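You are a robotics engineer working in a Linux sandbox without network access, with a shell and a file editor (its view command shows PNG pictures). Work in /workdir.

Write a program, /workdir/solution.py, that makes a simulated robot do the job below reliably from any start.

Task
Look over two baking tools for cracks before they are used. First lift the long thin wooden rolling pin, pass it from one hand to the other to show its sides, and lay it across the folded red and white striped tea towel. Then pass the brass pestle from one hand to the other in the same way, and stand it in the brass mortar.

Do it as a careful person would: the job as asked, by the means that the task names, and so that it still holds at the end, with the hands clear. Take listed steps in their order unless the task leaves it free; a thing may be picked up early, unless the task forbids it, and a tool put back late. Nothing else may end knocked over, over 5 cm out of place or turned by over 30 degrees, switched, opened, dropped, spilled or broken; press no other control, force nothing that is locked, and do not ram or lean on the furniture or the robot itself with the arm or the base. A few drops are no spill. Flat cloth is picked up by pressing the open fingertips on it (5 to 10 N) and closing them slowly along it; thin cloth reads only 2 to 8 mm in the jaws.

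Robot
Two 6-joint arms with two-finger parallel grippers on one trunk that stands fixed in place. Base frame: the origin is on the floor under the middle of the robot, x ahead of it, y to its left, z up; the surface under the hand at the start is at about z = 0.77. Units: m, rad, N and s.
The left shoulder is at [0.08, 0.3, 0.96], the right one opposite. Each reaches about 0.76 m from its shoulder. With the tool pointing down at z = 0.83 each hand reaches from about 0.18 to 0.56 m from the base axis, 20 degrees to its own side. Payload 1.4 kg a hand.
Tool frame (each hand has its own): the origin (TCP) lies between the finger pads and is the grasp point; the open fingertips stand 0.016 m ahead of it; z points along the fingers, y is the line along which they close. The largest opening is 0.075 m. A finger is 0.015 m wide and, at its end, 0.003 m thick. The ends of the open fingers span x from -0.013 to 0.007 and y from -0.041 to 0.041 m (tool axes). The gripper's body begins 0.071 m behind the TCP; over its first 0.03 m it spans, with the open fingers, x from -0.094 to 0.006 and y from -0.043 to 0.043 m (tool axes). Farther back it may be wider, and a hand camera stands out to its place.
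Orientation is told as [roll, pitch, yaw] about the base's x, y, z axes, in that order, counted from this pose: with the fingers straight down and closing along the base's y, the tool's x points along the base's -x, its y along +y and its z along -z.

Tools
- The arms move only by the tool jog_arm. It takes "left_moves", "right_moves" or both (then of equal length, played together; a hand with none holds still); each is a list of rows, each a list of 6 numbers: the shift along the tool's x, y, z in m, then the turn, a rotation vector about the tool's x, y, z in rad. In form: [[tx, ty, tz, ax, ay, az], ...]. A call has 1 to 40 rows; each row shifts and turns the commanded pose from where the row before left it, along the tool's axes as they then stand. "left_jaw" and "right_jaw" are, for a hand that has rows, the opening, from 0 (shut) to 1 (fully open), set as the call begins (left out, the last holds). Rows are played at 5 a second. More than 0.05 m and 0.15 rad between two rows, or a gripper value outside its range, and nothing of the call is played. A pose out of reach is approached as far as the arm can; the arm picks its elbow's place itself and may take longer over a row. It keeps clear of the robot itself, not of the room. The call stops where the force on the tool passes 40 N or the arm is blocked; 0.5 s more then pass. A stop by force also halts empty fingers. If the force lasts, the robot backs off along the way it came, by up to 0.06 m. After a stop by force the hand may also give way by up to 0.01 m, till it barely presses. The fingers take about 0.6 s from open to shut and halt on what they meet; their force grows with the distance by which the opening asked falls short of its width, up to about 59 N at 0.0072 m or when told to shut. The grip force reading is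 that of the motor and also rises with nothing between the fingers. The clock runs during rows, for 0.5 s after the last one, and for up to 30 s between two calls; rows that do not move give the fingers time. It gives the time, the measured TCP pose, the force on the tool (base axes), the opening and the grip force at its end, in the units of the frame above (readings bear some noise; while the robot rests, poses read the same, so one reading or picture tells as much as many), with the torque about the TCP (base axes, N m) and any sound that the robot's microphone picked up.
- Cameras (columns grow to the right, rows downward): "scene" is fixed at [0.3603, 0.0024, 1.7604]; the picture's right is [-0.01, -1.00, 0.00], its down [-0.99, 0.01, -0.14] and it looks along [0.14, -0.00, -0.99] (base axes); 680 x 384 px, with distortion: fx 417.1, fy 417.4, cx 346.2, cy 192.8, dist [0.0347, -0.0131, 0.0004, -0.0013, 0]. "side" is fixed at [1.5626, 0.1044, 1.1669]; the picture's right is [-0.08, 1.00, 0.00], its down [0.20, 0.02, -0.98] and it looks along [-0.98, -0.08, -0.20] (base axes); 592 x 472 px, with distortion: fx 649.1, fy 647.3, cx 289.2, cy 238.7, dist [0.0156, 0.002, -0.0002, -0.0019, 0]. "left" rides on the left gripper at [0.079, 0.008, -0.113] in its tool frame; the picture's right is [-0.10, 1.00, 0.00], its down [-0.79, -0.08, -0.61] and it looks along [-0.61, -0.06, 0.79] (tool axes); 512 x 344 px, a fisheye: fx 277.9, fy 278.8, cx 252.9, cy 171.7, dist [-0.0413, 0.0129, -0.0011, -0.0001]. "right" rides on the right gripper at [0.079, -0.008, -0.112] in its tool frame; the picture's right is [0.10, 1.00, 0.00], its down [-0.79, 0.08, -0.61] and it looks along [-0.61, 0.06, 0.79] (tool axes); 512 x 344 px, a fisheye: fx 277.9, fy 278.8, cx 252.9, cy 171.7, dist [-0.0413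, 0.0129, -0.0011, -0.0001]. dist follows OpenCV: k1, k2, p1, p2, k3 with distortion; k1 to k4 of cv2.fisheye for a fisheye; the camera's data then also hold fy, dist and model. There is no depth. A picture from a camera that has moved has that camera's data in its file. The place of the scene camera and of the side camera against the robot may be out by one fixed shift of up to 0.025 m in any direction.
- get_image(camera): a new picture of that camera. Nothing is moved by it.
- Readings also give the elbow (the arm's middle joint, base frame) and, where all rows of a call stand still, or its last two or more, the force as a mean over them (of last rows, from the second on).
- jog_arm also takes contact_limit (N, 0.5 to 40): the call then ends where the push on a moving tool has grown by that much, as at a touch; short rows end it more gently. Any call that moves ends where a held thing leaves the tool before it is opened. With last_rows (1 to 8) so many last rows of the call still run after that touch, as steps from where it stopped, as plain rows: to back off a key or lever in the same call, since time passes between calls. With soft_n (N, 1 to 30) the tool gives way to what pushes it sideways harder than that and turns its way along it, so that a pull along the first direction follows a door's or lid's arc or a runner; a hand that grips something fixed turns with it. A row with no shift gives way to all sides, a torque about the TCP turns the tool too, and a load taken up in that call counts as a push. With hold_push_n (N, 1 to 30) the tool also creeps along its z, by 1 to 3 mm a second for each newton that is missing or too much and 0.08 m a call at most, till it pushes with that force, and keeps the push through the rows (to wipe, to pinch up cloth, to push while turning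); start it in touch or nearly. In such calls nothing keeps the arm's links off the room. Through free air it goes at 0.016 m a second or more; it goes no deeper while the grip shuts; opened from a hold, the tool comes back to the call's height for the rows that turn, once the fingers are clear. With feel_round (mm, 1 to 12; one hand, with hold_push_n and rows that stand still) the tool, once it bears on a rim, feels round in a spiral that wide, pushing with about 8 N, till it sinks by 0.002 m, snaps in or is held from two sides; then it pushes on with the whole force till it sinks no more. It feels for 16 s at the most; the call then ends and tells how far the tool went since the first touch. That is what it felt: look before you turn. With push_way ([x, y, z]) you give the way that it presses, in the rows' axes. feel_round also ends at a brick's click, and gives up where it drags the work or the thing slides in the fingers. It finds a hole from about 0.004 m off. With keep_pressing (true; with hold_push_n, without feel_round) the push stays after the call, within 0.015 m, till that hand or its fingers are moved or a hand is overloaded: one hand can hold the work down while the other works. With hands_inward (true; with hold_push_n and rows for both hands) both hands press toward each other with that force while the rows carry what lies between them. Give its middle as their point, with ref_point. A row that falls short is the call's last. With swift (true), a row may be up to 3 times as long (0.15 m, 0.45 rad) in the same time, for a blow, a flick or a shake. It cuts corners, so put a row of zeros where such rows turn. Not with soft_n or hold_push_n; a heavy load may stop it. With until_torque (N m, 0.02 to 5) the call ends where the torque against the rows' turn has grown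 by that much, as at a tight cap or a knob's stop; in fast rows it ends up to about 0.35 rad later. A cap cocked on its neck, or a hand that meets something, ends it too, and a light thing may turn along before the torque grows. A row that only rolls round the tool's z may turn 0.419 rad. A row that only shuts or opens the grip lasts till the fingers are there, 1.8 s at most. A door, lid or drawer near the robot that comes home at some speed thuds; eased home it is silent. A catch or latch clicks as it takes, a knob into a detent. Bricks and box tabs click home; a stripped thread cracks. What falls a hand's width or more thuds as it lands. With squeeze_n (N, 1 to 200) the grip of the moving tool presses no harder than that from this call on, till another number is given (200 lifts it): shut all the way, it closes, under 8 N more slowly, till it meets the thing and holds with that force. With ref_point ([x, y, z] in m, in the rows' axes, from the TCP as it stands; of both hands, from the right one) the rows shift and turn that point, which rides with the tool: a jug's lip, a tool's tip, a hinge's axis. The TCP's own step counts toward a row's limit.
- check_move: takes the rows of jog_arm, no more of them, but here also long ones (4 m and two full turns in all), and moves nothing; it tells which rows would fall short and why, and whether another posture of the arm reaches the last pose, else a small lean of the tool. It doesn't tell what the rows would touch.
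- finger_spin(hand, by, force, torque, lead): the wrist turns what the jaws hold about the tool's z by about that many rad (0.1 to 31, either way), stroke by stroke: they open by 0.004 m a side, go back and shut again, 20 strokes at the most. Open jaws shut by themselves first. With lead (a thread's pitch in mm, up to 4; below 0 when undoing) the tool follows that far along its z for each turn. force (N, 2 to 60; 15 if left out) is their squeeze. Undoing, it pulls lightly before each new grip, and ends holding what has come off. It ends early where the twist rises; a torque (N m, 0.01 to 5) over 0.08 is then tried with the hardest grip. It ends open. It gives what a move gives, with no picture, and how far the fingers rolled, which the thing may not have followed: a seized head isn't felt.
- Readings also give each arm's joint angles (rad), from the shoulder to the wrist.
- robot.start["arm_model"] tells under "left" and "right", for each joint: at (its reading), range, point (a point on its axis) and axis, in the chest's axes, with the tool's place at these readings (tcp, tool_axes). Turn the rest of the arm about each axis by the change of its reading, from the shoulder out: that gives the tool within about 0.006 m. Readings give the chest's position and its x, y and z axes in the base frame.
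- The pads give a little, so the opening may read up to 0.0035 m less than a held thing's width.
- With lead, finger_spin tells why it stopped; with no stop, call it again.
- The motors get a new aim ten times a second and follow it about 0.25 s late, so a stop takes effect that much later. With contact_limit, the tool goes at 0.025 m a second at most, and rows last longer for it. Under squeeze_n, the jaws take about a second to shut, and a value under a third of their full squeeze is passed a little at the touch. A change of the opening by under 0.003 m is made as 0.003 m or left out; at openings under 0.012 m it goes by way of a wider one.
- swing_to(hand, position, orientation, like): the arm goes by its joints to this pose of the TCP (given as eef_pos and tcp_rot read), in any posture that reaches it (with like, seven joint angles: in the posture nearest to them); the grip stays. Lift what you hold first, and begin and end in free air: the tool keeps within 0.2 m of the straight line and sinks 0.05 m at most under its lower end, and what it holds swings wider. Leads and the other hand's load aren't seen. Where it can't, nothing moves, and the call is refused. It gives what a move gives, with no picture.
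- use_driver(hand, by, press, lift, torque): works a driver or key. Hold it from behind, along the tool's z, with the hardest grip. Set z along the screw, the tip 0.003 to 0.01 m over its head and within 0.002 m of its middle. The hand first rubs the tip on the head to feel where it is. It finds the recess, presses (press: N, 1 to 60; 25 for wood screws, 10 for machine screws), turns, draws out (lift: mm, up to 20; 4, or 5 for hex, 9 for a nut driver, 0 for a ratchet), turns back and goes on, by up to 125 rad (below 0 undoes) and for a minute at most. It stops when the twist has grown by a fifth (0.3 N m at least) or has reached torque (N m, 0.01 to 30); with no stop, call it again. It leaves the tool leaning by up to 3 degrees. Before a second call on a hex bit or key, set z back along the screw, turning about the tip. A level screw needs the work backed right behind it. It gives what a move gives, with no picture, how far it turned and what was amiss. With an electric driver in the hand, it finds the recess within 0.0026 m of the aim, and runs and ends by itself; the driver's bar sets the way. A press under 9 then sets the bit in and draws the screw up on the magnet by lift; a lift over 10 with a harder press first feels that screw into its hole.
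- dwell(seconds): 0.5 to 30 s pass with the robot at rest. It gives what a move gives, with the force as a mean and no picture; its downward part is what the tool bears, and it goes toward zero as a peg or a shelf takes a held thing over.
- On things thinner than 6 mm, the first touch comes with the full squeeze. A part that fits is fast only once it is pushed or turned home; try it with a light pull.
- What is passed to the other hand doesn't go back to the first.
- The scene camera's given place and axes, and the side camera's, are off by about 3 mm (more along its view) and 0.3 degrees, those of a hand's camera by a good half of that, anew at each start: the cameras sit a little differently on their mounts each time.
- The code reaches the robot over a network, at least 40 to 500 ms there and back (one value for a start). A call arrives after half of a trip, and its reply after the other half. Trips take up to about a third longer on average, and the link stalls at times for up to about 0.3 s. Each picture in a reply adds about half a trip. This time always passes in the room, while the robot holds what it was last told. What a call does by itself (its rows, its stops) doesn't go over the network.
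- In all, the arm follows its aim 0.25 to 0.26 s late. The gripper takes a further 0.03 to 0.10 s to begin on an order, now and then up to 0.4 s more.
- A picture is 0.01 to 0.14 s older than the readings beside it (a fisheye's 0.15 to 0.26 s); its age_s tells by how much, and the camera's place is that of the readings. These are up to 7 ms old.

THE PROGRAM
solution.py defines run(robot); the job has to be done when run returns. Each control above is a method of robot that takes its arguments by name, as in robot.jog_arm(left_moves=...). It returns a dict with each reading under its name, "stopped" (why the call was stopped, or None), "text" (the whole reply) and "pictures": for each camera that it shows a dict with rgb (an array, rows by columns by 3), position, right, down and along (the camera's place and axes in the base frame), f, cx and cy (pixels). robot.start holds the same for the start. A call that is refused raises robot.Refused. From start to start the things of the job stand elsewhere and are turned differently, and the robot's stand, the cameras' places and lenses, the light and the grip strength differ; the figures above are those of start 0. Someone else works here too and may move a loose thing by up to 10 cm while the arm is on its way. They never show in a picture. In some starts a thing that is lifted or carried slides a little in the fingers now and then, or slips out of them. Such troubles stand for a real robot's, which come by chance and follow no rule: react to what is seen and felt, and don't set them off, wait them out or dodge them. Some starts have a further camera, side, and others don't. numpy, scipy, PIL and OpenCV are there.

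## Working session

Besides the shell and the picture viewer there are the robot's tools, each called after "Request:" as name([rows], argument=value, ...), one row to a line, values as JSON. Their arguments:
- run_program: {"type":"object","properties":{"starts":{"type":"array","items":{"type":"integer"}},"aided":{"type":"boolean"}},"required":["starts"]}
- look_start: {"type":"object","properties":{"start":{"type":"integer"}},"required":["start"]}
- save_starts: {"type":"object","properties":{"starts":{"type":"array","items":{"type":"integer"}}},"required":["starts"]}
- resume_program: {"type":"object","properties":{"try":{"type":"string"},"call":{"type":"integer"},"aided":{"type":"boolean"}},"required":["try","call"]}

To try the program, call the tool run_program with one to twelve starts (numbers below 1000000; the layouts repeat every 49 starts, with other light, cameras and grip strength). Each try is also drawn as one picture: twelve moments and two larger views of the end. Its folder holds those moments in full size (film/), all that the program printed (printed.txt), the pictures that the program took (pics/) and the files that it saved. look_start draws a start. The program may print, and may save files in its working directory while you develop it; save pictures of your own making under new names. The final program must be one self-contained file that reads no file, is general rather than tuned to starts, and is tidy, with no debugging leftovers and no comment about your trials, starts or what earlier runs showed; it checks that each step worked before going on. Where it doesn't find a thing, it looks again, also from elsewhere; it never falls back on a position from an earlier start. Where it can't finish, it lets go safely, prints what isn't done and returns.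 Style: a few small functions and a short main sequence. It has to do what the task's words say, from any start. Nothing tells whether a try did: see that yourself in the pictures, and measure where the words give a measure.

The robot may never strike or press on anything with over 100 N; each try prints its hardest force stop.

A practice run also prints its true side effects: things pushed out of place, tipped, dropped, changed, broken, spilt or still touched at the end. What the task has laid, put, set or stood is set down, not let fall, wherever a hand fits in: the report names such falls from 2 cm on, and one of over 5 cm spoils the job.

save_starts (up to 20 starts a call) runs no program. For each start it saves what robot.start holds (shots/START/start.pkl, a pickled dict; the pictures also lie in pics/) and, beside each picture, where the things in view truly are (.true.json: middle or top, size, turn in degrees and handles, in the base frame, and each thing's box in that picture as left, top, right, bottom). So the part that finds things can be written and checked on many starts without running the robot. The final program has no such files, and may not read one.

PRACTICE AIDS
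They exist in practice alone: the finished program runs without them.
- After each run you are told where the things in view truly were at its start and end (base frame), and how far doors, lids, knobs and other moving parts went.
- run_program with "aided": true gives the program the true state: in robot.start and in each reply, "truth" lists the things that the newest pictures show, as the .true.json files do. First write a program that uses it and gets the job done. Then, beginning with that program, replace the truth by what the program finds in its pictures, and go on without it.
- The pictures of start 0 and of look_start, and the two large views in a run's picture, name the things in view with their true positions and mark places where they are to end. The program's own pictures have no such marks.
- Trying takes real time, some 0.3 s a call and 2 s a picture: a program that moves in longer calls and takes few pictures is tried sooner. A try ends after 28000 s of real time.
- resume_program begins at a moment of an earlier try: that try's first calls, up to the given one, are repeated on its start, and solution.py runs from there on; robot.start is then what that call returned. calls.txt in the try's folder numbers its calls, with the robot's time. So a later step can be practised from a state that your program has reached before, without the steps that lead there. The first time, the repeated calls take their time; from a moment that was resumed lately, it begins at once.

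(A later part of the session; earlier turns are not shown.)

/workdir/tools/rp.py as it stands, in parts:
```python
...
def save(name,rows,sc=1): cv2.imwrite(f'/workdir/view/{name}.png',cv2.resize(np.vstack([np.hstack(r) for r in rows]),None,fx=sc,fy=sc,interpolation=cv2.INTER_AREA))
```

View /workdir/runs/035_start50001/film.png

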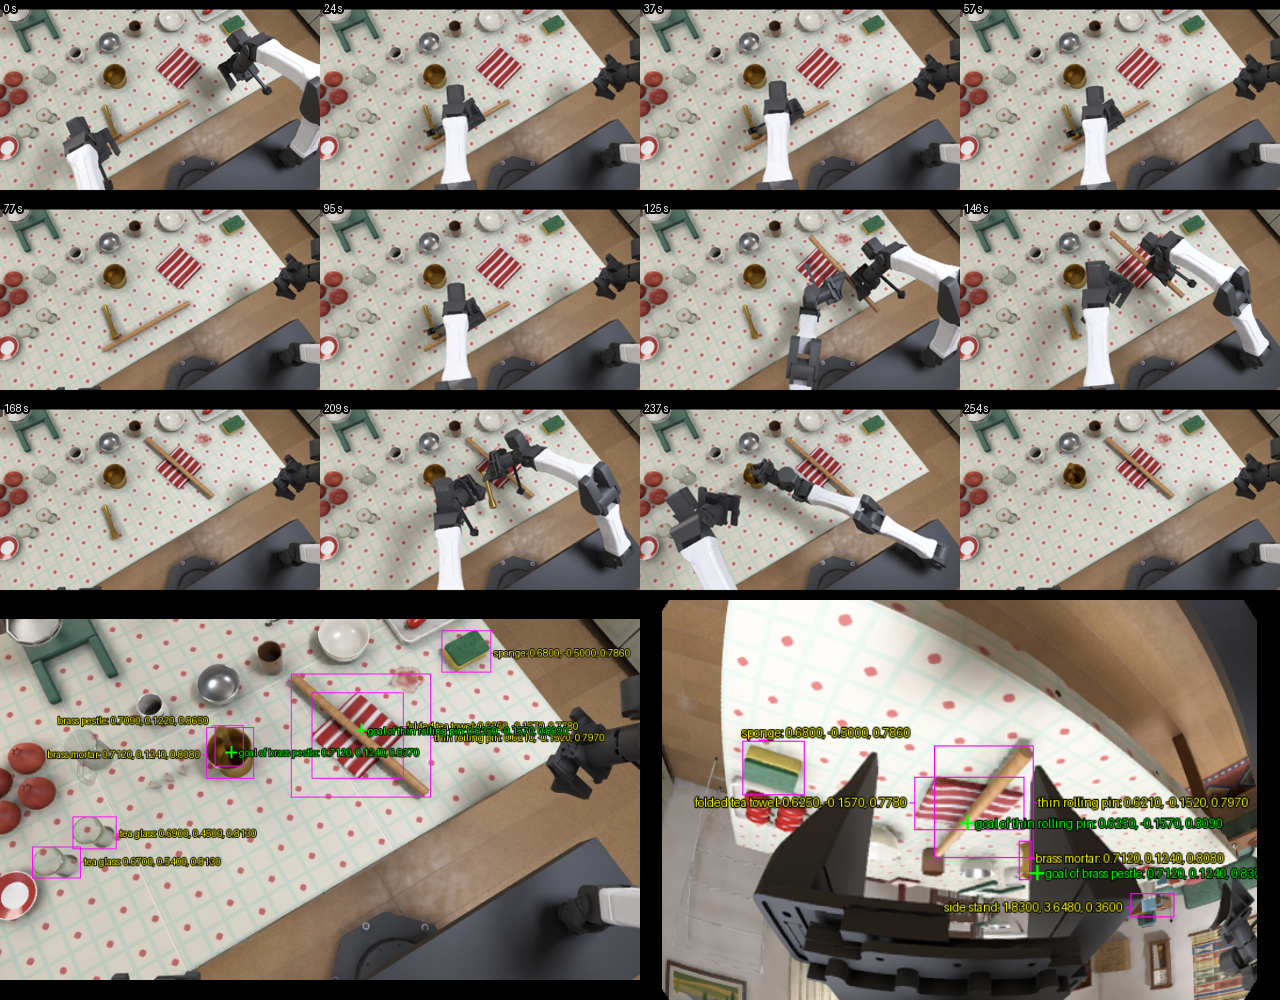

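Request:
run_program(starts=[50016,50017,50018,50019,50020,50021,50022,50023,50024,50025,50026,50027])

```text
start 50016: the program ran to its end; ended at 195 s after 79 calls; force stops 0; side effects: none; picture: runs/036_start50016/film.png
truly, at the start (base frame, m): thin rolling pin middle [0.474, -0.106, 0.781], turned 135.0 degrees; folded tea towel middle [0.696, 0.054, 0.778], turned 48.0 degrees; brass pestle middle [0.432, 0.135, 0.784], turned 135.0 degrees; brass mortar middle [0.536, 0.21, 0.808], turned 135.0 degrees; tea glass middle [0.382, 0.382, 0.813], turned 135.0 degrees; garlic clove middle [0.521, 0.324, 0.777], turned -105.0 degrees; tea glass middle [0.304, 0.431, 0.813], turned 135.0 degrees; garlic clove middle [0.546, 0.3, 0.777], turned -125.0 degrees; garlic clove middle [0.571, 0.276, 0.777], turned -145.0 degrees; juice jug middle [0.53, 0.461, 0.815], turned -165.0 degrees; pomegranate half middle [0.438, 0.566, 0.792], turned 135.0 degrees; tea saucer middle [0.219, 0.516, 0.778], turned 169.0 degrees; ground coffee pot middle [0.693, 0.382, 0.795], turned -45.0 degrees; pomegranate half middle [0.368, 0.615, 0.792], turned 135.0 degrees; pomegranate half middle [0.509, 0.622, 0.792], turned 135.0 degrees; pomegranate half middle [0.435, 0.668, 0.792], turned 135.0 degrees
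truly, at the end (base frame, m): thin rolling pin middle [0.687, 0.047, 0.797], turned -5.0 degrees; folded tea towel middle [0.696, 0.054, 0.778], turned 48.0 degrees; brass pestle middle [0.537, 0.209, 0.865], turned 56.0 degrees; brass mortar middle [0.536, 0.21, 0.808], turned 135.0 degrees; tea glass middle [0.304, 0.431, 0.813], turned 135.0 degrees; tea glass middle [0.382, 0.382, 0.813], turned 135.0 degrees; tea saucer middle [0.219, 0.516, 0.778], turned 169.0 degrees; pomegranate half middle [0.438, 0.566, 0.792], turned 135.0 degrees; pomegranate half middle [0.368, 0.615, 0.792], turned 135.0 degrees; juice jug middle [0.53, 0.461, 0.815], turned -165.0 degrees; garlic clove middle [0.521, 0.324, 0.777], turned -105.0 degrees; coffee cup middle [0.118, 0.591, 0.796], turned -165.0 degrees; garlic clove middle [0.546, 0.3, 0.777], turned -125.0 degrees; walnut middle [0.247, 0.686, 0.785], turned -150.0 degrees; pomegranate half middle [0.435, 0.668, 0.792], turned 135.0 degrees; pomegranate half middle [0.509, 0.622, 0.792], turned 135.0 degrees

start 50017: the program ran to its end; ended at 202 s after 81 calls; force stops 0; side effects: none; picture: runs/036_start50017/film.png
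truly, at the start (base frame, m): thin rolling pin middle [0.52, 0.019, 0.781], turned -136.0 degrees; folded tea towel middle [0.455, -0.318, 0.778], turned -53.0 degrees; brass pestle middle [0.7, -0.007, 0.784], turned 45.0 degrees; brass mortar middle [0.677, -0.136, 0.808], turned -118.0 degrees; side stand middle [4.015, 1.498, 0.36], turned -45.0 degrees; paste bowl middle [0.566, -0.566, 0.795], turned 45.0 degrees; sponge middle [0.269, -0.622, 0.786]; bean pot middle [0.721, -0.467, 0.8], turned 45.0 degrees; red pepper middle [0.403, -0.677, 0.789], turned 50.0 degrees; red pepper middle [0.437, -0.711, 0.789], turned 47.0 degrees; small steel bowl middle [0.82, -0.368, 0.79], turned 45.0 degrees; red pepper middle [0.349, -0.731, 0.789], turned 44.0 degrees; enamel tray middle [0.41, -0.738, 0.78], turned 45.0 degrees
truly, at the end (base frame, m): thin rolling pin middle [0.457, -0.314, 0.797], turned 141.0 degrees; folded tea towel middle [0.455, -0.318, 0.778], turned -54.0 degrees; brass pestle middle [0.682, -0.138, 0.865], turned -32.0 degrees; brass mortar middle [0.677, -0.136, 0.808], turned -118.0 degrees; side stand middle [4.015, 1.498, 0.36], turned -45.0 degrees; sponge middle [0.269, -0.622, 0.786]; red pepper middle [0.403, -0.677, 0.789], turned 50.0 degrees; paste bowl middle [0.566, -0.566, 0.795], turned 45.0 degrees; red pepper middle [0.349, -0.731, 0.789], turned 44.0 degrees; red pepper middle [0.437, -0.711, 0.789], turned 47.0 degrees; enamel tray middle [0.41, -0.738, 0.78], turned 45.0 degrees; red pepper middle [0.385, -0.764, 0.789], turned 44.0 degrees; red pepper middle [0.47, -0.746, 0.789], turned 47.0 degrees

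start 50018: the program ran to its end; ended at 223 s after 90 calls; force stops 0; side effects: none; picture: runs/036_start50018/film.png
truly, at the start (base frame, m): thin rolling pin middle [0.501, -0.006, 0.781], turned 45.0 degrees; folded tea towel middle [0.584, -0.231, 0.778], turned -125.0 degrees; brass pestle middle [0.665, 0.028, 0.784], turned 45.0 degrees; brass mortar middle [0.741, -0.076, 0.808], turned 45.0 degrees; side stand middle [3.98, 1.533, 0.36], turned -45.0 degrees; paste bowl middle [0.53, -0.53, 0.795], turned 45.0 degrees; bean pot middle [0.686, -0.431, 0.8], turned 45.0 degrees; sponge middle [0.233, -0.587, 0.786]; red pepper middle [0.368, -0.642, 0.789], turned 50.0 degrees; red pepper middle [0.402, -0.676, 0.789], turned 47.0 degrees; small steel bowl middle [0.785, -0.332, 0.79], turned 45.0 degrees; red pepper middle [0.314, -0.696, 0.789], turned 44.0 degrees; enamel tray middle [0.375, -0.703, 0.78], turned 45.0 degrees; red pepper middle [0.435, -0.711, 0.789], turned 47.0 degrees; tea spoon middle [0.7, -0.573, 0.772], turned 45.0 degrees; red pepper middle [0.349, -0.728, 0.789], turned 44.0 degrees
truly, at the end (base frame, m): thin rolling pin middle [0.579, -0.225, 0.797], turned 132.0 degrees; folded tea towel middle [0.584, -0.231, 0.778], turned -125.0 degrees; brass pestle middle [0.746, -0.083, 0.865], turned -50.0 degrees; brass mortar middle [0.741, -0.076, 0.808], turned 45.0 degrees; side stand middle [3.98, 1.533, 0.36], turned -45.0 degrees; sponge middle [0.233, -0.587, 0.786]; red pepper middle [0.368, -0.642, 0.789], turned 50.0 degrees; paste bowl middle [0.53, -0.53, 0.795], turned 45.0 degrees; red pepper middle [0.402, -0.676, 0.789], turned 47.0 degrees; red pepper middle [0.314, -0.696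, 0.789], turned 44.0 degrees; enamel tray middle [0.375, -0.703, 0.78], turned 45.0 degrees; red pepper middle [0.349, -0.728, 0.789], turned 44.0 degrees; red pepper middle [0.435, -0.711, 0.789], turned 47.0 degrees; red pepper middle [0.383, -0.762, 0.789], turned 39.0 degrees; bean pot middle [0.686, -0.431, 0.8], turned 45.0 degrees

start 50019: the program ran to its end; ended at 191 s after 78 calls; force stops 0; side effects: none; picture: runs/036_start50019/film.png
truly, at the start (base frame, m): thin rolling pin middle [0.4, 0.003, 0.781], turned 76.0 degrees; folded tea towel middle [0.51, -0.234, 0.778], turned 50.0 degrees; brass pestle middle [0.665, 0.099, 0.784], turned 45.0 degrees; brass mortar middle [0.677, -0.085, 0.808], turned -34.0 degrees; side stand middle [3.98, 1.604, 0.36], turned -45.0 degrees; paste bowl middle [0.53, -0.46, 0.795], turned 45.0 degrees; red pepper middle [0.368, -0.571, 0.789], turned 50.0 degrees; sponge middle [0.233, -0.516, 0.786]; bean pot middle [0.686, -0.361, 0.8], turned 45.0 degrees; red pepper middle [0.402, -0.605, 0.789], turned 47.0 degrees; red pepper middle [0.314, -0.625, 0.789], turned 44.0 degrees; enamel tray middle [0.375, -0.632, 0.78], turned 45.0 degrees; red pepper middle [0.435, -0.64, 0.789], turned 47.0 degrees; red pepper middle [0.349, -0.658, 0.789], turned 44.0 degrees; tea spoon middle [0.7, -0.502, 0.772], turned 45.0 degrees; small steel bowl middle [0.785, -0.262, 0.79], turned 45.0 degrees
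truly, at the end (base frame, m): thin rolling pin middle [0.509, -0.227, 0.797], turned -57.0 degrees; folded tea towel middle [0.51, -0.234, 0.778], turned 50.0 degrees; brass pestle middle [0.681, -0.09, 0.865], turned -52.0 degrees; brass mortar middle [0.677, -0.085, 0.808], turned -34.0 degrees; side stand middle [3.98, 1.604, 0.36], turned -45.0 degrees; sponge middle [0.233, -0.516, 0.786]; red pepper middle [0.368, -0.571, 0.789], turned 50.0 degrees; paste bowl middle [0.53, -0.46, 0.795], turned 45.0 degrees; red pepper middle [0.314, -0.625, 0.789], turned 44.0 degrees; red pepper middle [0.402, -0.605, 0.789], turned 47.0 degrees; enamel tray middle [0.375, -0.632, 0.78], turned 45.0 degrees; red pepper middle [0.349, -0.658, 0.789], turned 44.0 degrees; red pepper middle [0.435, -0.64, 0.789], turned 47.0 degrees; red pepper middle [0.383, -0.692, 0.789], turned 39.0 degrees; bean pot middle [0.686, -0.361, 0.8], turned 45.0 degrees

start 50020: the program ran to its end; ended at 217 s after 83 calls; force stops 0; side effects: none; picture: runs/036_start50020/film.png
truly, at the start (base frame, m): thin rolling pin middle [0.541, -0.018, 0.781], turned 133.0 degrees; folded tea towel middle [0.47, -0.155, 0.778], turned 65.0 degrees; brass pestle middle [0.665, 0.099, 0.784], turned 45.0 degrees; brass mortar middle [0.741, -0.005, 0.808], turned 45.0 degrees; side stand middle [3.98, 1.604, 0.36], turned -45.0 degrees; paste bowl middle [0.53, -0.46, 0.795], turned 45.0 degrees; sponge middle [0.233, -0.516, 0.786]; red pepper middle [0.368, -0.571, 0.789], turned 50.0 degrees; bean pot middle [0.686, -0.361, 0.8], turned 45.0 degrees; red pepper middle [0.402, -0.605, 0.789], turned 47.0 degrees; red pepper middle [0.314, -0.625, 0.789], turned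 44.0 degrees; enamel tray middle [0.375, -0.632, 0.78], turned 45.0 degrees; red pepper middle [0.435, -0.64, 0.789], turned 47.0 degrees; red pepper middle [0.349, -0.658, 0.789], turned 44.0 degrees; tea spoon middle [0.7, -0.502, 0.772], turned 45.0 degrees; red pepper middle [0.383, -0.692, 0.789], turned 39.0 degrees
truly, at the end (base frame, m): thin rolling pin middle [0.468, -0.153, 0.797], turned 78.0 degrees; folded tea towel middle [0.47, -0.155, 0.778], turned 65.0 degrees; brass pestle middle [0.739, -0.006, 0.865], turned -41.0 degrees; brass mortar middle [0.741, -0.005, 0.808], turned 45.0 degrees; side stand middle [3.98, 1.604, 0.36], turned -45.0 degrees; sponge middle [0.233, -0.516, 0.786]; red pepper middle [0.368, -0.571, 0.789], turned 50.0 degrees; red pepper middle [0.314, -0.625, 0.789], turned 44.0 degrees; red pepper middle [0.402, -0.605, 0.789], turned 47.0 degrees; paste bowl middle [0.53, -0.46, 0.795], turned 45.0 degrees; enamel tray middle [0.375, -0.632, 0.78], turned 45.0 degrees; red pepper middle [0.349, -0.658, 0.789], turned 44.0 degrees; red pepper middle [0.435, -0.64, 0.789], turned 47.0 degrees; red pepper middle [0.383, -0.692, 0.789], turned 39.0 degrees; bean pot middle [0.686, -0.361, 0.8], turned 45.0 degrees

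start 50021: the program ran to its end; ended at 216 s after 86 calls; force stops 0; side effects: none; picture: runs/036_start50021/film.png
truly, at the start (base frame, m): thin rolling pin middle [0.397, 0.035, 0.781], turned 41.0 degrees; folded tea towel middle [0.496, -0.202, 0.778], turned -141.0 degrees; brass pestle middle [0.63, 0.063, 0.784], turned 45.0 degrees; brass mortar middle [0.688, -0.146, 0.808], turned 1.0 degrees; side stand middle [3.944, 1.568, 0.36], turned -45.0 degrees; paste bowl middle [0.495, -0.495, 0.795], turned 45.0 degrees; bean pot middle [0.651, -0.396, 0.8], turned 45.0 degrees; red pepper middle [0.332, -0.607, 0.789], turned 50.0 degrees; sponge middle [0.198, -0.552, 0.786]; red pepper middle [0.367, -0.64, 0.789], turned 47.0 degrees; small steel bowl middle [0.75, -0.297, 0.79], turned 45.0 degrees; tea spoon middle [0.665, -0.538, 0.772], turned 45.0 degrees; red pepper middle [0.4, -0.675, 0.789], turned 47.0 degrees; enamel tray middle [0.339, -0.668, 0.78], turned 45.0 degrees; red pepper middle [0.279, -0.66, 0.789], turned 44.0 degrees; red pepper middle [0.314, -0.693, 0.789], turned 44.0 degrees
truly, at the end (base frame, m): thin rolling pin middle [0.495, -0.179, 0.797], turned -46.0 degrees; folded tea towel middle [0.496, -0.202, 0.778], turned -141.0 degrees; brass pestle middle [0.69, -0.153, 0.865], turned -55.0 degrees; brass mortar middle [0.688, -0.146, 0.808], turned 1.0 degrees; side stand middle [3.944, 1.568, 0.36], turned -45.0 degrees; sponge middle [0.198, -0.552, 0.786]; red pepper middle [0.332, -0.607, 0.789], turned 50.0 degrees; paste bowl middle [0.495, -0.495, 0.795], turned 45.0 degrees; red pepper middle [0.367, -0.64, 0.789], turned 47.0 degrees; red pepper middle [0.279, -0.66, 0.789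], turned 44.0 degrees; enamel tray middle [0.339, -0.668, 0.78], turned 45.0 degrees; red pepper middle [0.4, -0.675, 0.789], turned 47.0 degrees; red pepper middle [0.314, -0.693, 0.789], turned 44.0 degrees; red pepper middle [0.348, -0.727, 0.789], turned 39.0 degrees; bean pot middle [0.651, -0.396, 0.8], turned 45.0 degrees; tea spoon middle [0.665, -0.538, 0.772], turned 45.0 degrees
truly, parts that move: coffee mill crank turns from 0 (shut) to 360 (open) degrees: -0 at the start, -0 to -0 on the way, -0 at the end

start 50022: the program ran to its end; ended at 205 s after 88 calls; force stops 0; side effects: none; picture: runs/036_start50022/film.png
truly, at the start (base frame, m): thin rolling pin middle [0.482, 0.044, 0.781], turned 55.0 degrees; folded tea towel middle [0.56, -0.283, 0.778], turned 30.0 degrees; brass pestle middle [0.665, 0.028, 0.784], turned 45.0 degrees; brass mortar middle [0.741, -0.076, 0.808], turned 45.0 degrees; side stand middle [3.98, 1.533, 0.36], turned -45.0 degrees; paste bowl middle [0.53, -0.53, 0.795], turned 45.0 degrees; bean pot middle [0.686, -0.431, 0.8], turned 45.0 degrees; sponge middle [0.233, -0.587, 0.786]; red pepper middle [0.368, -0.642, 0.789], turned 50.0 degrees; red pepper middle [0.402, -0.676, 0.789], turned 47.0 degrees; small steel bowl middle [0.785, -0.332, 0.79], turned 45.0 degrees; red pepper middle [0.314, -0.696, 0.789], turned 44.0 degrees; enamel tray middle [0.375, -0.703, 0.78], turned 45.0 degrees; red pepper middle [0.435, -0.711, 0.789], turned 47.0 degrees; tea spoon middle [0.7, -0.573, 0.772], turned 45.0 degrees; red pepper middle [0.349, -0.728, 0.789], turned 44.0 degrees
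truly, at the end (base frame, m): thin rolling pin middle [0.559, -0.284, 0.797], turned 16.0 degrees; folded tea towel middle [0.56, -0.283, 0.778], turned 30.0 degrees; brass pestle middle [0.742, -0.078, 0.865], turned -32.0 degrees; brass mortar middle [0.741, -0.076, 0.808], turned 45.0 degrees; side stand middle [3.98, 1.533, 0.36], turned -45.0 degrees; sponge middle [0.233, -0.587, 0.786]; red pepper middle [0.368, -0.642, 0.789], turned 50.0 degrees; paste bowl middle [0.53, -0.53, 0.795], turned 45.0 degrees; red pepper middle [0.402, -0.676, 0.789], turned 47.0 degrees; red pepper middle [0.314, -0.696, 0.789], turned 44.0 degrees; enamel tray middle [0.375, -0.703, 0.78], turned 45.0 degrees; red pepper middle [0.349, -0.728, 0.789], turned 44.0 degrees; red pepper middle [0.435, -0.711, 0.789], turned 47.0 degrees; red pepper middle [0.383, -0.762, 0.789], turned 39.0 degrees; bean pot middle [0.686, -0.431, 0.8], turned 45.0 degrees

start 50023: the program ran to its end; ended at 202 s after 83 calls; force stops 0; side effects: none; picture: runs/036_start50023/film.png
truly, at the start (base frame, m): thin rolling pin middle [0.458, 0.0, 0.781], turned 90.0 degrees; folded tea towel middle [0.608, -0.21, 0.778], turned -124.0 degrees; brass pestle middle [0.551, 0.14, 0.784], turned 90.0 degrees; brass mortar middle [0.677, 0.12, 0.808], turned 90.0 degrees; tea glass middle [0.69, 0.35, 0.813], turned 90.0 degrees; tea glass middle [0.67, 0.44, 0.813], turned 90.0 degrees; garlic clove middle [0.748, 0.211, 0.777], turned -150.0 degrees; garlic clove middle [0.748, 0.176, 0.777], turned -170.0 degrees; tea saucer middle [0.67, 0.56, 0.778], turned 124.0 degrees; garlic clove middle [0.749, 0.142, 0.777], turned 170.0 degrees; sponge middle [0.68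, -0.6, 0.786]
truly, at the end (base frame, m): thin rolling pin middle [0.604, -0.209, 0.797], turned 54.0 degrees; folded tea towel middle [0.608, -0.21, 0.778], turned -124.0 degrees; brass pestle middle [0.674, 0.12, 0.865], turned -28.0 degrees; brass mortar middle [0.677, 0.12, 0.808], turned 90.0 degrees; side stand middle [1.83, 3.548, 0.36], turned 0.0 degrees; tea glass middle [0.67, 0.44, 0.813], turned 90.0 degrees; tea glass middle [0.69, 0.35, 0.813], turned 90.0 degrees; tea saucer middle [0.67, 0.56, 0.778], turned 124.0 degrees

start 50024: the program ran to its end; ended at 202 s after 87 calls; force stops 0; side effects: none; picture: runs/036_start50024/film.png
truly, at the start (base frame, m): thin rolling pin middle [0.457, 0.042, 0.781], turned -103.0 degrees; folded tea towel middle [0.585, -0.199, 0.778], turned -146.0 degrees; brass pestle middle [0.7, 0.134, 0.784], turned 45.0 degrees; brass mortar middle [0.728, -0.04, 0.808], turned -120.0 degrees; side stand middle [4.015, 1.639, 0.36], turned -45.0 degrees; paste bowl middle [0.566, -0.424, 0.795], turned 45.0 degrees; sponge middle [0.269, -0.481, 0.786]; red pepper middle [0.403, -0.536, 0.789], turned 50.0 degrees; red pepper middle [0.437, -0.57, 0.789], turned 47.0 degrees; red pepper middle [0.349, -0.59, 0.789], turned 44.0 degrees; enamel tray middle [0.41, -0.597, 0.78], turned 45.0 degrees; red pepper middle [0.47, -0.604, 0.789], turned 47.0 degrees; bean pot middle [0.721, -0.325, 0.8], turned 45.0 degrees; red pepper middle [0.385, -0.622, 0.789], turned 44.0 degrees; red pepper middle [0.419, -0.656, 0.789], turned 39.0 degrees; tea spoon middle [0.735, -0.467, 0.772], turned 45.0 degrees
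truly, at the end (base frame, m): thin rolling pin middle [0.581, -0.196, 0.797], turned 115.0 degrees; folded tea towel middle [0.586, -0.2, 0.778], turned -145.0 degrees; brass pestle middle [0.73, -0.04, 0.865], turned -32.0 degrees; brass mortar middle [0.728, -0.04, 0.808], turned -120.0 degrees; side stand middle [4.015, 1.639, 0.36], turned -45.0 degrees; sponge middle [0.269, -0.481, 0.786]; red pepper middle [0.403, -0.536, 0.789], turned 50.0 degrees; red pepper middle [0.349, -0.59, 0.789], turned 44.0 degrees; red pepper middle [0.437, -0.57, 0.789], turned 47.0 degrees; enamel tray middle [0.41, -0.597, 0.78], turned 45.0 degrees; red pepper middle [0.385, -0.622, 0.789], turned 44.0 degrees; paste bowl middle [0.566, -0.424, 0.795], turned 45.0 degrees; red pepper middle [0.47, -0.604, 0.789], turned 47.0 degrees; red pepper middle [0.419, -0.656, 0.789], turned 39.0 degrees

start 50025: the program ran to its end; ended at 206 s after 83 calls; force stops 0; side effects: none; picture: runs/036_start50025/film.png
truly, at the start (base frame, m): thin rolling pin middle [0.501, 0.065, 0.781], turned 45.0 degrees; folded tea towel middle [0.585, -0.085, 0.778], turned -37.0 degrees; brass pestle middle [0.665, 0.098, 0.784], turned 45.0 degrees; brass mortar middle [0.741, -0.005, 0.808], turned 45.0 degrees; side stand middle [3.98, 1.604, 0.36], turned -45.0 degrees; paste bowl middle [0.53, -0.46, 0.795], turned 45.0 degrees; sponge middle [0.233, -0.516, 0.786]; red pepper middle [0.368, -0.571, 0.789], turned 50.0 degrees; bean pot middle [0.686, -0.361, 0.8], turned 45.0 degrees; red pepper middle [0.402, -0.605, 0.789], turned 47.0 degrees; red pepper middle [0.314, -0.625, 0.789], turned 44.0 degrees; enamel tray middle [0.375, -0.632, 0.78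], turned 45.0 degrees; red pepper middle [0.435, -0.64, 0.789], turned 47.0 degrees; red pepper middle [0.349, -0.658, 0.789], turned 44.0 degrees; tea spoon middle [0.7, -0.502, 0.772], turned 45.0 degrees; small steel bowl middle [0.785, -0.262, 0.79], turned 45.0 degrees
truly, at the end (base frame, m): thin rolling pin middle [0.579, -0.078, 0.797], turned 141.0 degrees; folded tea towel middle [0.586, -0.085, 0.778], turned -37.0 degrees; brass pestle middle [0.737, -0.004, 0.865], turned -44.0 degrees; brass mortar middle [0.741, -0.005, 0.808], turned 45.0 degrees; side stand middle [3.98, 1.604, 0.36], turned -45.0 degrees; sponge middle [0.233, -0.516, 0.786]; red pepper middle [0.368, -0.571, 0.789], turned 50.0 degrees; red pepper middle [0.314, -0.625, 0.789], turned 44.0 degrees; red pepper middle [0.402, -0.605, 0.789], turned 47.0 degrees; paste bowl middle [0.53, -0.46, 0.795], turned 45.0 degrees; enamel tray middle [0.375, -0.632, 0.78], turned 45.0 degrees; red pepper middle [0.349, -0.658, 0.789], turned 44.0 degrees; red pepper middle [0.435, -0.64, 0.789], turned 47.0 degrees; red pepper middle [0.383, -0.692, 0.789], turned 39.0 degrees; bean pot middle [0.686, -0.361, 0.8], turned 45.0 degrees

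start 50026: the program ran to its end; ended at 239 s after 92 calls; force stops 0; side effects: none; picture: runs/036_start50026/film.png
truly, at the start (base frame, m): thin rolling pin middle [0.422, 0.07, 0.781], turned 36.0 degrees; folded tea towel middle [0.531, -0.185, 0.778], turned -104.0 degrees; brass pestle middle [0.7, 0.134, 0.784], turned 45.0 degrees; brass mortar middle [0.709, -0.06, 0.808], turned 13.0 degrees; side stand middle [4.015, 1.639, 0.36], turned -45.0 degrees; paste bowl middle [0.566, -0.424, 0.795], turned 45.0 degrees; sponge middle [0.269, -0.481, 0.786]; red pepper middle [0.403, -0.536, 0.789], turned 50.0 degrees; red pepper middle [0.437, -0.57, 0.789], turned 47.0 degrees; red pepper middle [0.349, -0.59, 0.789], turned 44.0 degrees; enamel tray middle [0.41, -0.597, 0.78], turned 45.0 degrees; red pepper middle [0.47, -0.604, 0.789], turned 47.0 degrees; red pepper middle [0.385, -0.622, 0.789], turned 44.0 degrees; bean pot middle [0.721, -0.325, 0.8], turned 45.0 degrees; red pepper middle [0.419, -0.656, 0.789], turned 39.0 degrees; tea spoon middle [0.735, -0.467, 0.772], turned 45.0 degrees
truly, at the end (base frame, m): thin rolling pin middle [0.528, -0.18, 0.797], turned 163.0 degrees; folded tea towel middle [0.531, -0.185, 0.778], turned -104.0 degrees; brass pestle middle [0.676, -0.116, 0.865], turned -93.0 degrees; brass mortar middle [0.671, -0.113, 0.808], turned 15.0 degrees; side stand middle [4.015, 1.639, 0.36], turned -45.0 degrees; sponge middle [0.269, -0.481, 0.786]; red pepper middle [0.403, -0.536, 0.789], turned 50.0 degrees; red pepper middle [0.349, -0.59, 0.789], turned 44.0 degrees; red pepper middle [0.437, -0.57, 0.789], turned 47.0 degrees; enamel tray middle [0.41, -0.597, 0.78], turned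 45.0 degrees; red pepper middle [0.385, -0.622, 0.789], turned 44.0 degrees; paste bowl middle [0.566, -0.424, 0.795], turned 45.0 degrees; red pepper middle [0.47, -0.604, 0.789], turned 47.0 degrees; red pepper middle [0.419, -0.656, 0.789], turned 39.0 degrees
Trouble: the mortar is no longer where it was

start 50027: the program ran to its end; ended at 199 s after 85 calls; force stops 0; side effects: none; picture: runs/036_start50027/film.png
truly, at the start (base frame, m): thin rolling pin middle [0.465, 0.03, 0.781], turned 45.0 degrees; folded tea towel middle [0.492, -0.222, 0.778], turned -106.0 degrees; brass pestle middle [0.63, 0.063, 0.784], turned 45.0 degrees; brass mortar middle [0.686, -0.132, 0.808], turned -178.0 degrees; side stand middle [3.944, 1.568, 0.36], turned -45.0 degrees; paste bowl middle [0.495, -0.495, 0.795], turned 45.0 degrees; bean pot middle [0.651, -0.396, 0.8], turned 45.0 degrees; red pepper middle [0.332, -0.607, 0.789], turned 50.0 degrees; sponge middle [0.198, -0.552, 0.786]; red pepper middle [0.367, -0.64, 0.789], turned 47.0 degrees; small steel bowl middle [0.75, -0.297, 0.79], turned 45.0 degrees; tea spoon middle [0.665, -0.538, 0.772], turned 45.0 degrees; red pepper middle [0.4, -0.675, 0.789], turned 47.0 degrees; enamel tray middle [0.339, -0.668, 0.78], turned 45.0 degrees; red pepper middle [0.279, -0.66, 0.789], turned 44.0 degrees; red pepper middle [0.314, -0.693, 0.789], turned 44.0 degrees
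truly, at the end (base frame, m): thin rolling pin middle [0.488, -0.226, 0.797], turned -103.0 degrees; folded tea towel middle [0.492, -0.222, 0.778], turned -106.0 degrees; brass pestle middle [0.683, -0.132, 0.865], turned 12.0 degrees; brass mortar middle [0.686, -0.132, 0.808], turned -178.0 degrees; side stand middle [3.944, 1.568, 0.36], turned -45.0 degrees; sponge middle [0.198, -0.552, 0.786]; red pepper middle [0.332, -0.607, 0.789], turned 50.0 degrees; paste bowl middle [0.495, -0.495, 0.795], turned 45.0 degrees; red pepper middle [0.367, -0.64, 0.789], turned 47.0 degrees; red pepper middle [0.279, -0.66, 0.789], turned 44.0 degrees; enamel tray middle [0.339, -0.668, 0.78], turned 45.0 degrees; red pepper middle [0.4, -0.675, 0.789], turned 47.0 degrees; red pepper middle [0.314, -0.693, 0.789], turned 44.0 degrees; red pepper middle [0.348, -0.727, 0.789], turned 39.0 degrees; bean pot middle [0.651, -0.396, 0.8], turned 45.0 degrees; tea spoon middle [0.665, -0.538, 0.772], turned 45.0 degrees
truly, parts that move: coffee mill crank turns from 0 (shut) to 360 (open) degrees: -0 at the start, -0 to -0 on the way, -0 at the end
```

```bash
cd /workdir && export OMP_NUM_THREADS=1 && ls runs/036_start50026/pics/*scene.png | xargs -n1 basename | tr '\n' ' '; ls runs/036_start50026/film | tr '\n' ' '; grep -n "" runs/036_start50026/calls.txt | sed -n 44,92p | cut -d: -f2 | tr '\n' ';'; python - <<'E'
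from PIL import Image, ImageDraw
import glob,os
fs=sorted(glob.glob('runs/036_start50026/pics/*_scene.png'))[-8:]
W=Image.new('RGB',(3*510,3*288))
for i,f in enumerate(fs):
    im=Image.open(f).convert('RGB').resize((510,288)); ImageDraw.Draw(im).text((4,4),os.path.basename(f),fill=(0,0,255)); W.paste(im,(i%3*510,i//3*288))
W.save('view/out.png')
E
```

```text
000_scene.png 009_scene.png 013_scene.png 027_scene.png 042_scene.png 047_scene.png 056_scene.png 060_scene.png 071_scene.png 085_scene.png 089_scene.png 092_scene.png 099_scene.png 107_scene.png 115_scene.png 00_0s.png 01_14s.png 02_37s.png 03_54s.png 04_82s.png 05_94s.png 06_119s.png 07_137s.png 08_172s.png 09_190s.png 10_222s.png 11_239s.png 44 119.0 s get_image;45 119.6 s get_image;46 125.5 s jog_arm;47 127.3 s jog_arm;48 129.3 s jog_arm;49 133.2 s jog_arm;50 137.3 s jog_arm;51 142.7 s jog_arm;52 143.0 s get_image;53 143.6 s get_image;54 144.2 s get_image;55 149.2 s jog_arm;56 151.6 s jog_arm;57 153.8 s jog_arm;58 155.7 s jog_arm;59 158.8 s jog_arm;60 162.9 s jog_arm;61 171.6 s jog_arm;62 175.6 s jog_arm;63 175.9 s get_image;64 176.4 s get_image;65 177.1 s get_image;66 182.7 s jog_arm;67 183.0 s get_image;68 183.6 s get_image;69 184.1 s get_image;70 188.7 s jog_arm;71 189.0 s get_image;72 189.5 s get_image;73 194.3 s jog_arm;74 201.8 s jog_arm;75 205.8 s jog_arm;76 206.1 s get_image;77 206.7 s get_image;78 207.3 s get_image;79 211.2 s jog_arm;80 212.9 s jog_arm;81 215.9 s jog_arm;82 217.7 s jog_arm;83 220.8 s jog_arm;84 221.1 s get_image;85 221.8 s get_image;86 225.3 s jog_arm;87 228.4 s jog_arm;88 232.3 s jog_arm;89 237.1 s jog_arm;90 237.3 s get_image;91 238.0 s get_image;92 238.6 s get_image;
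```

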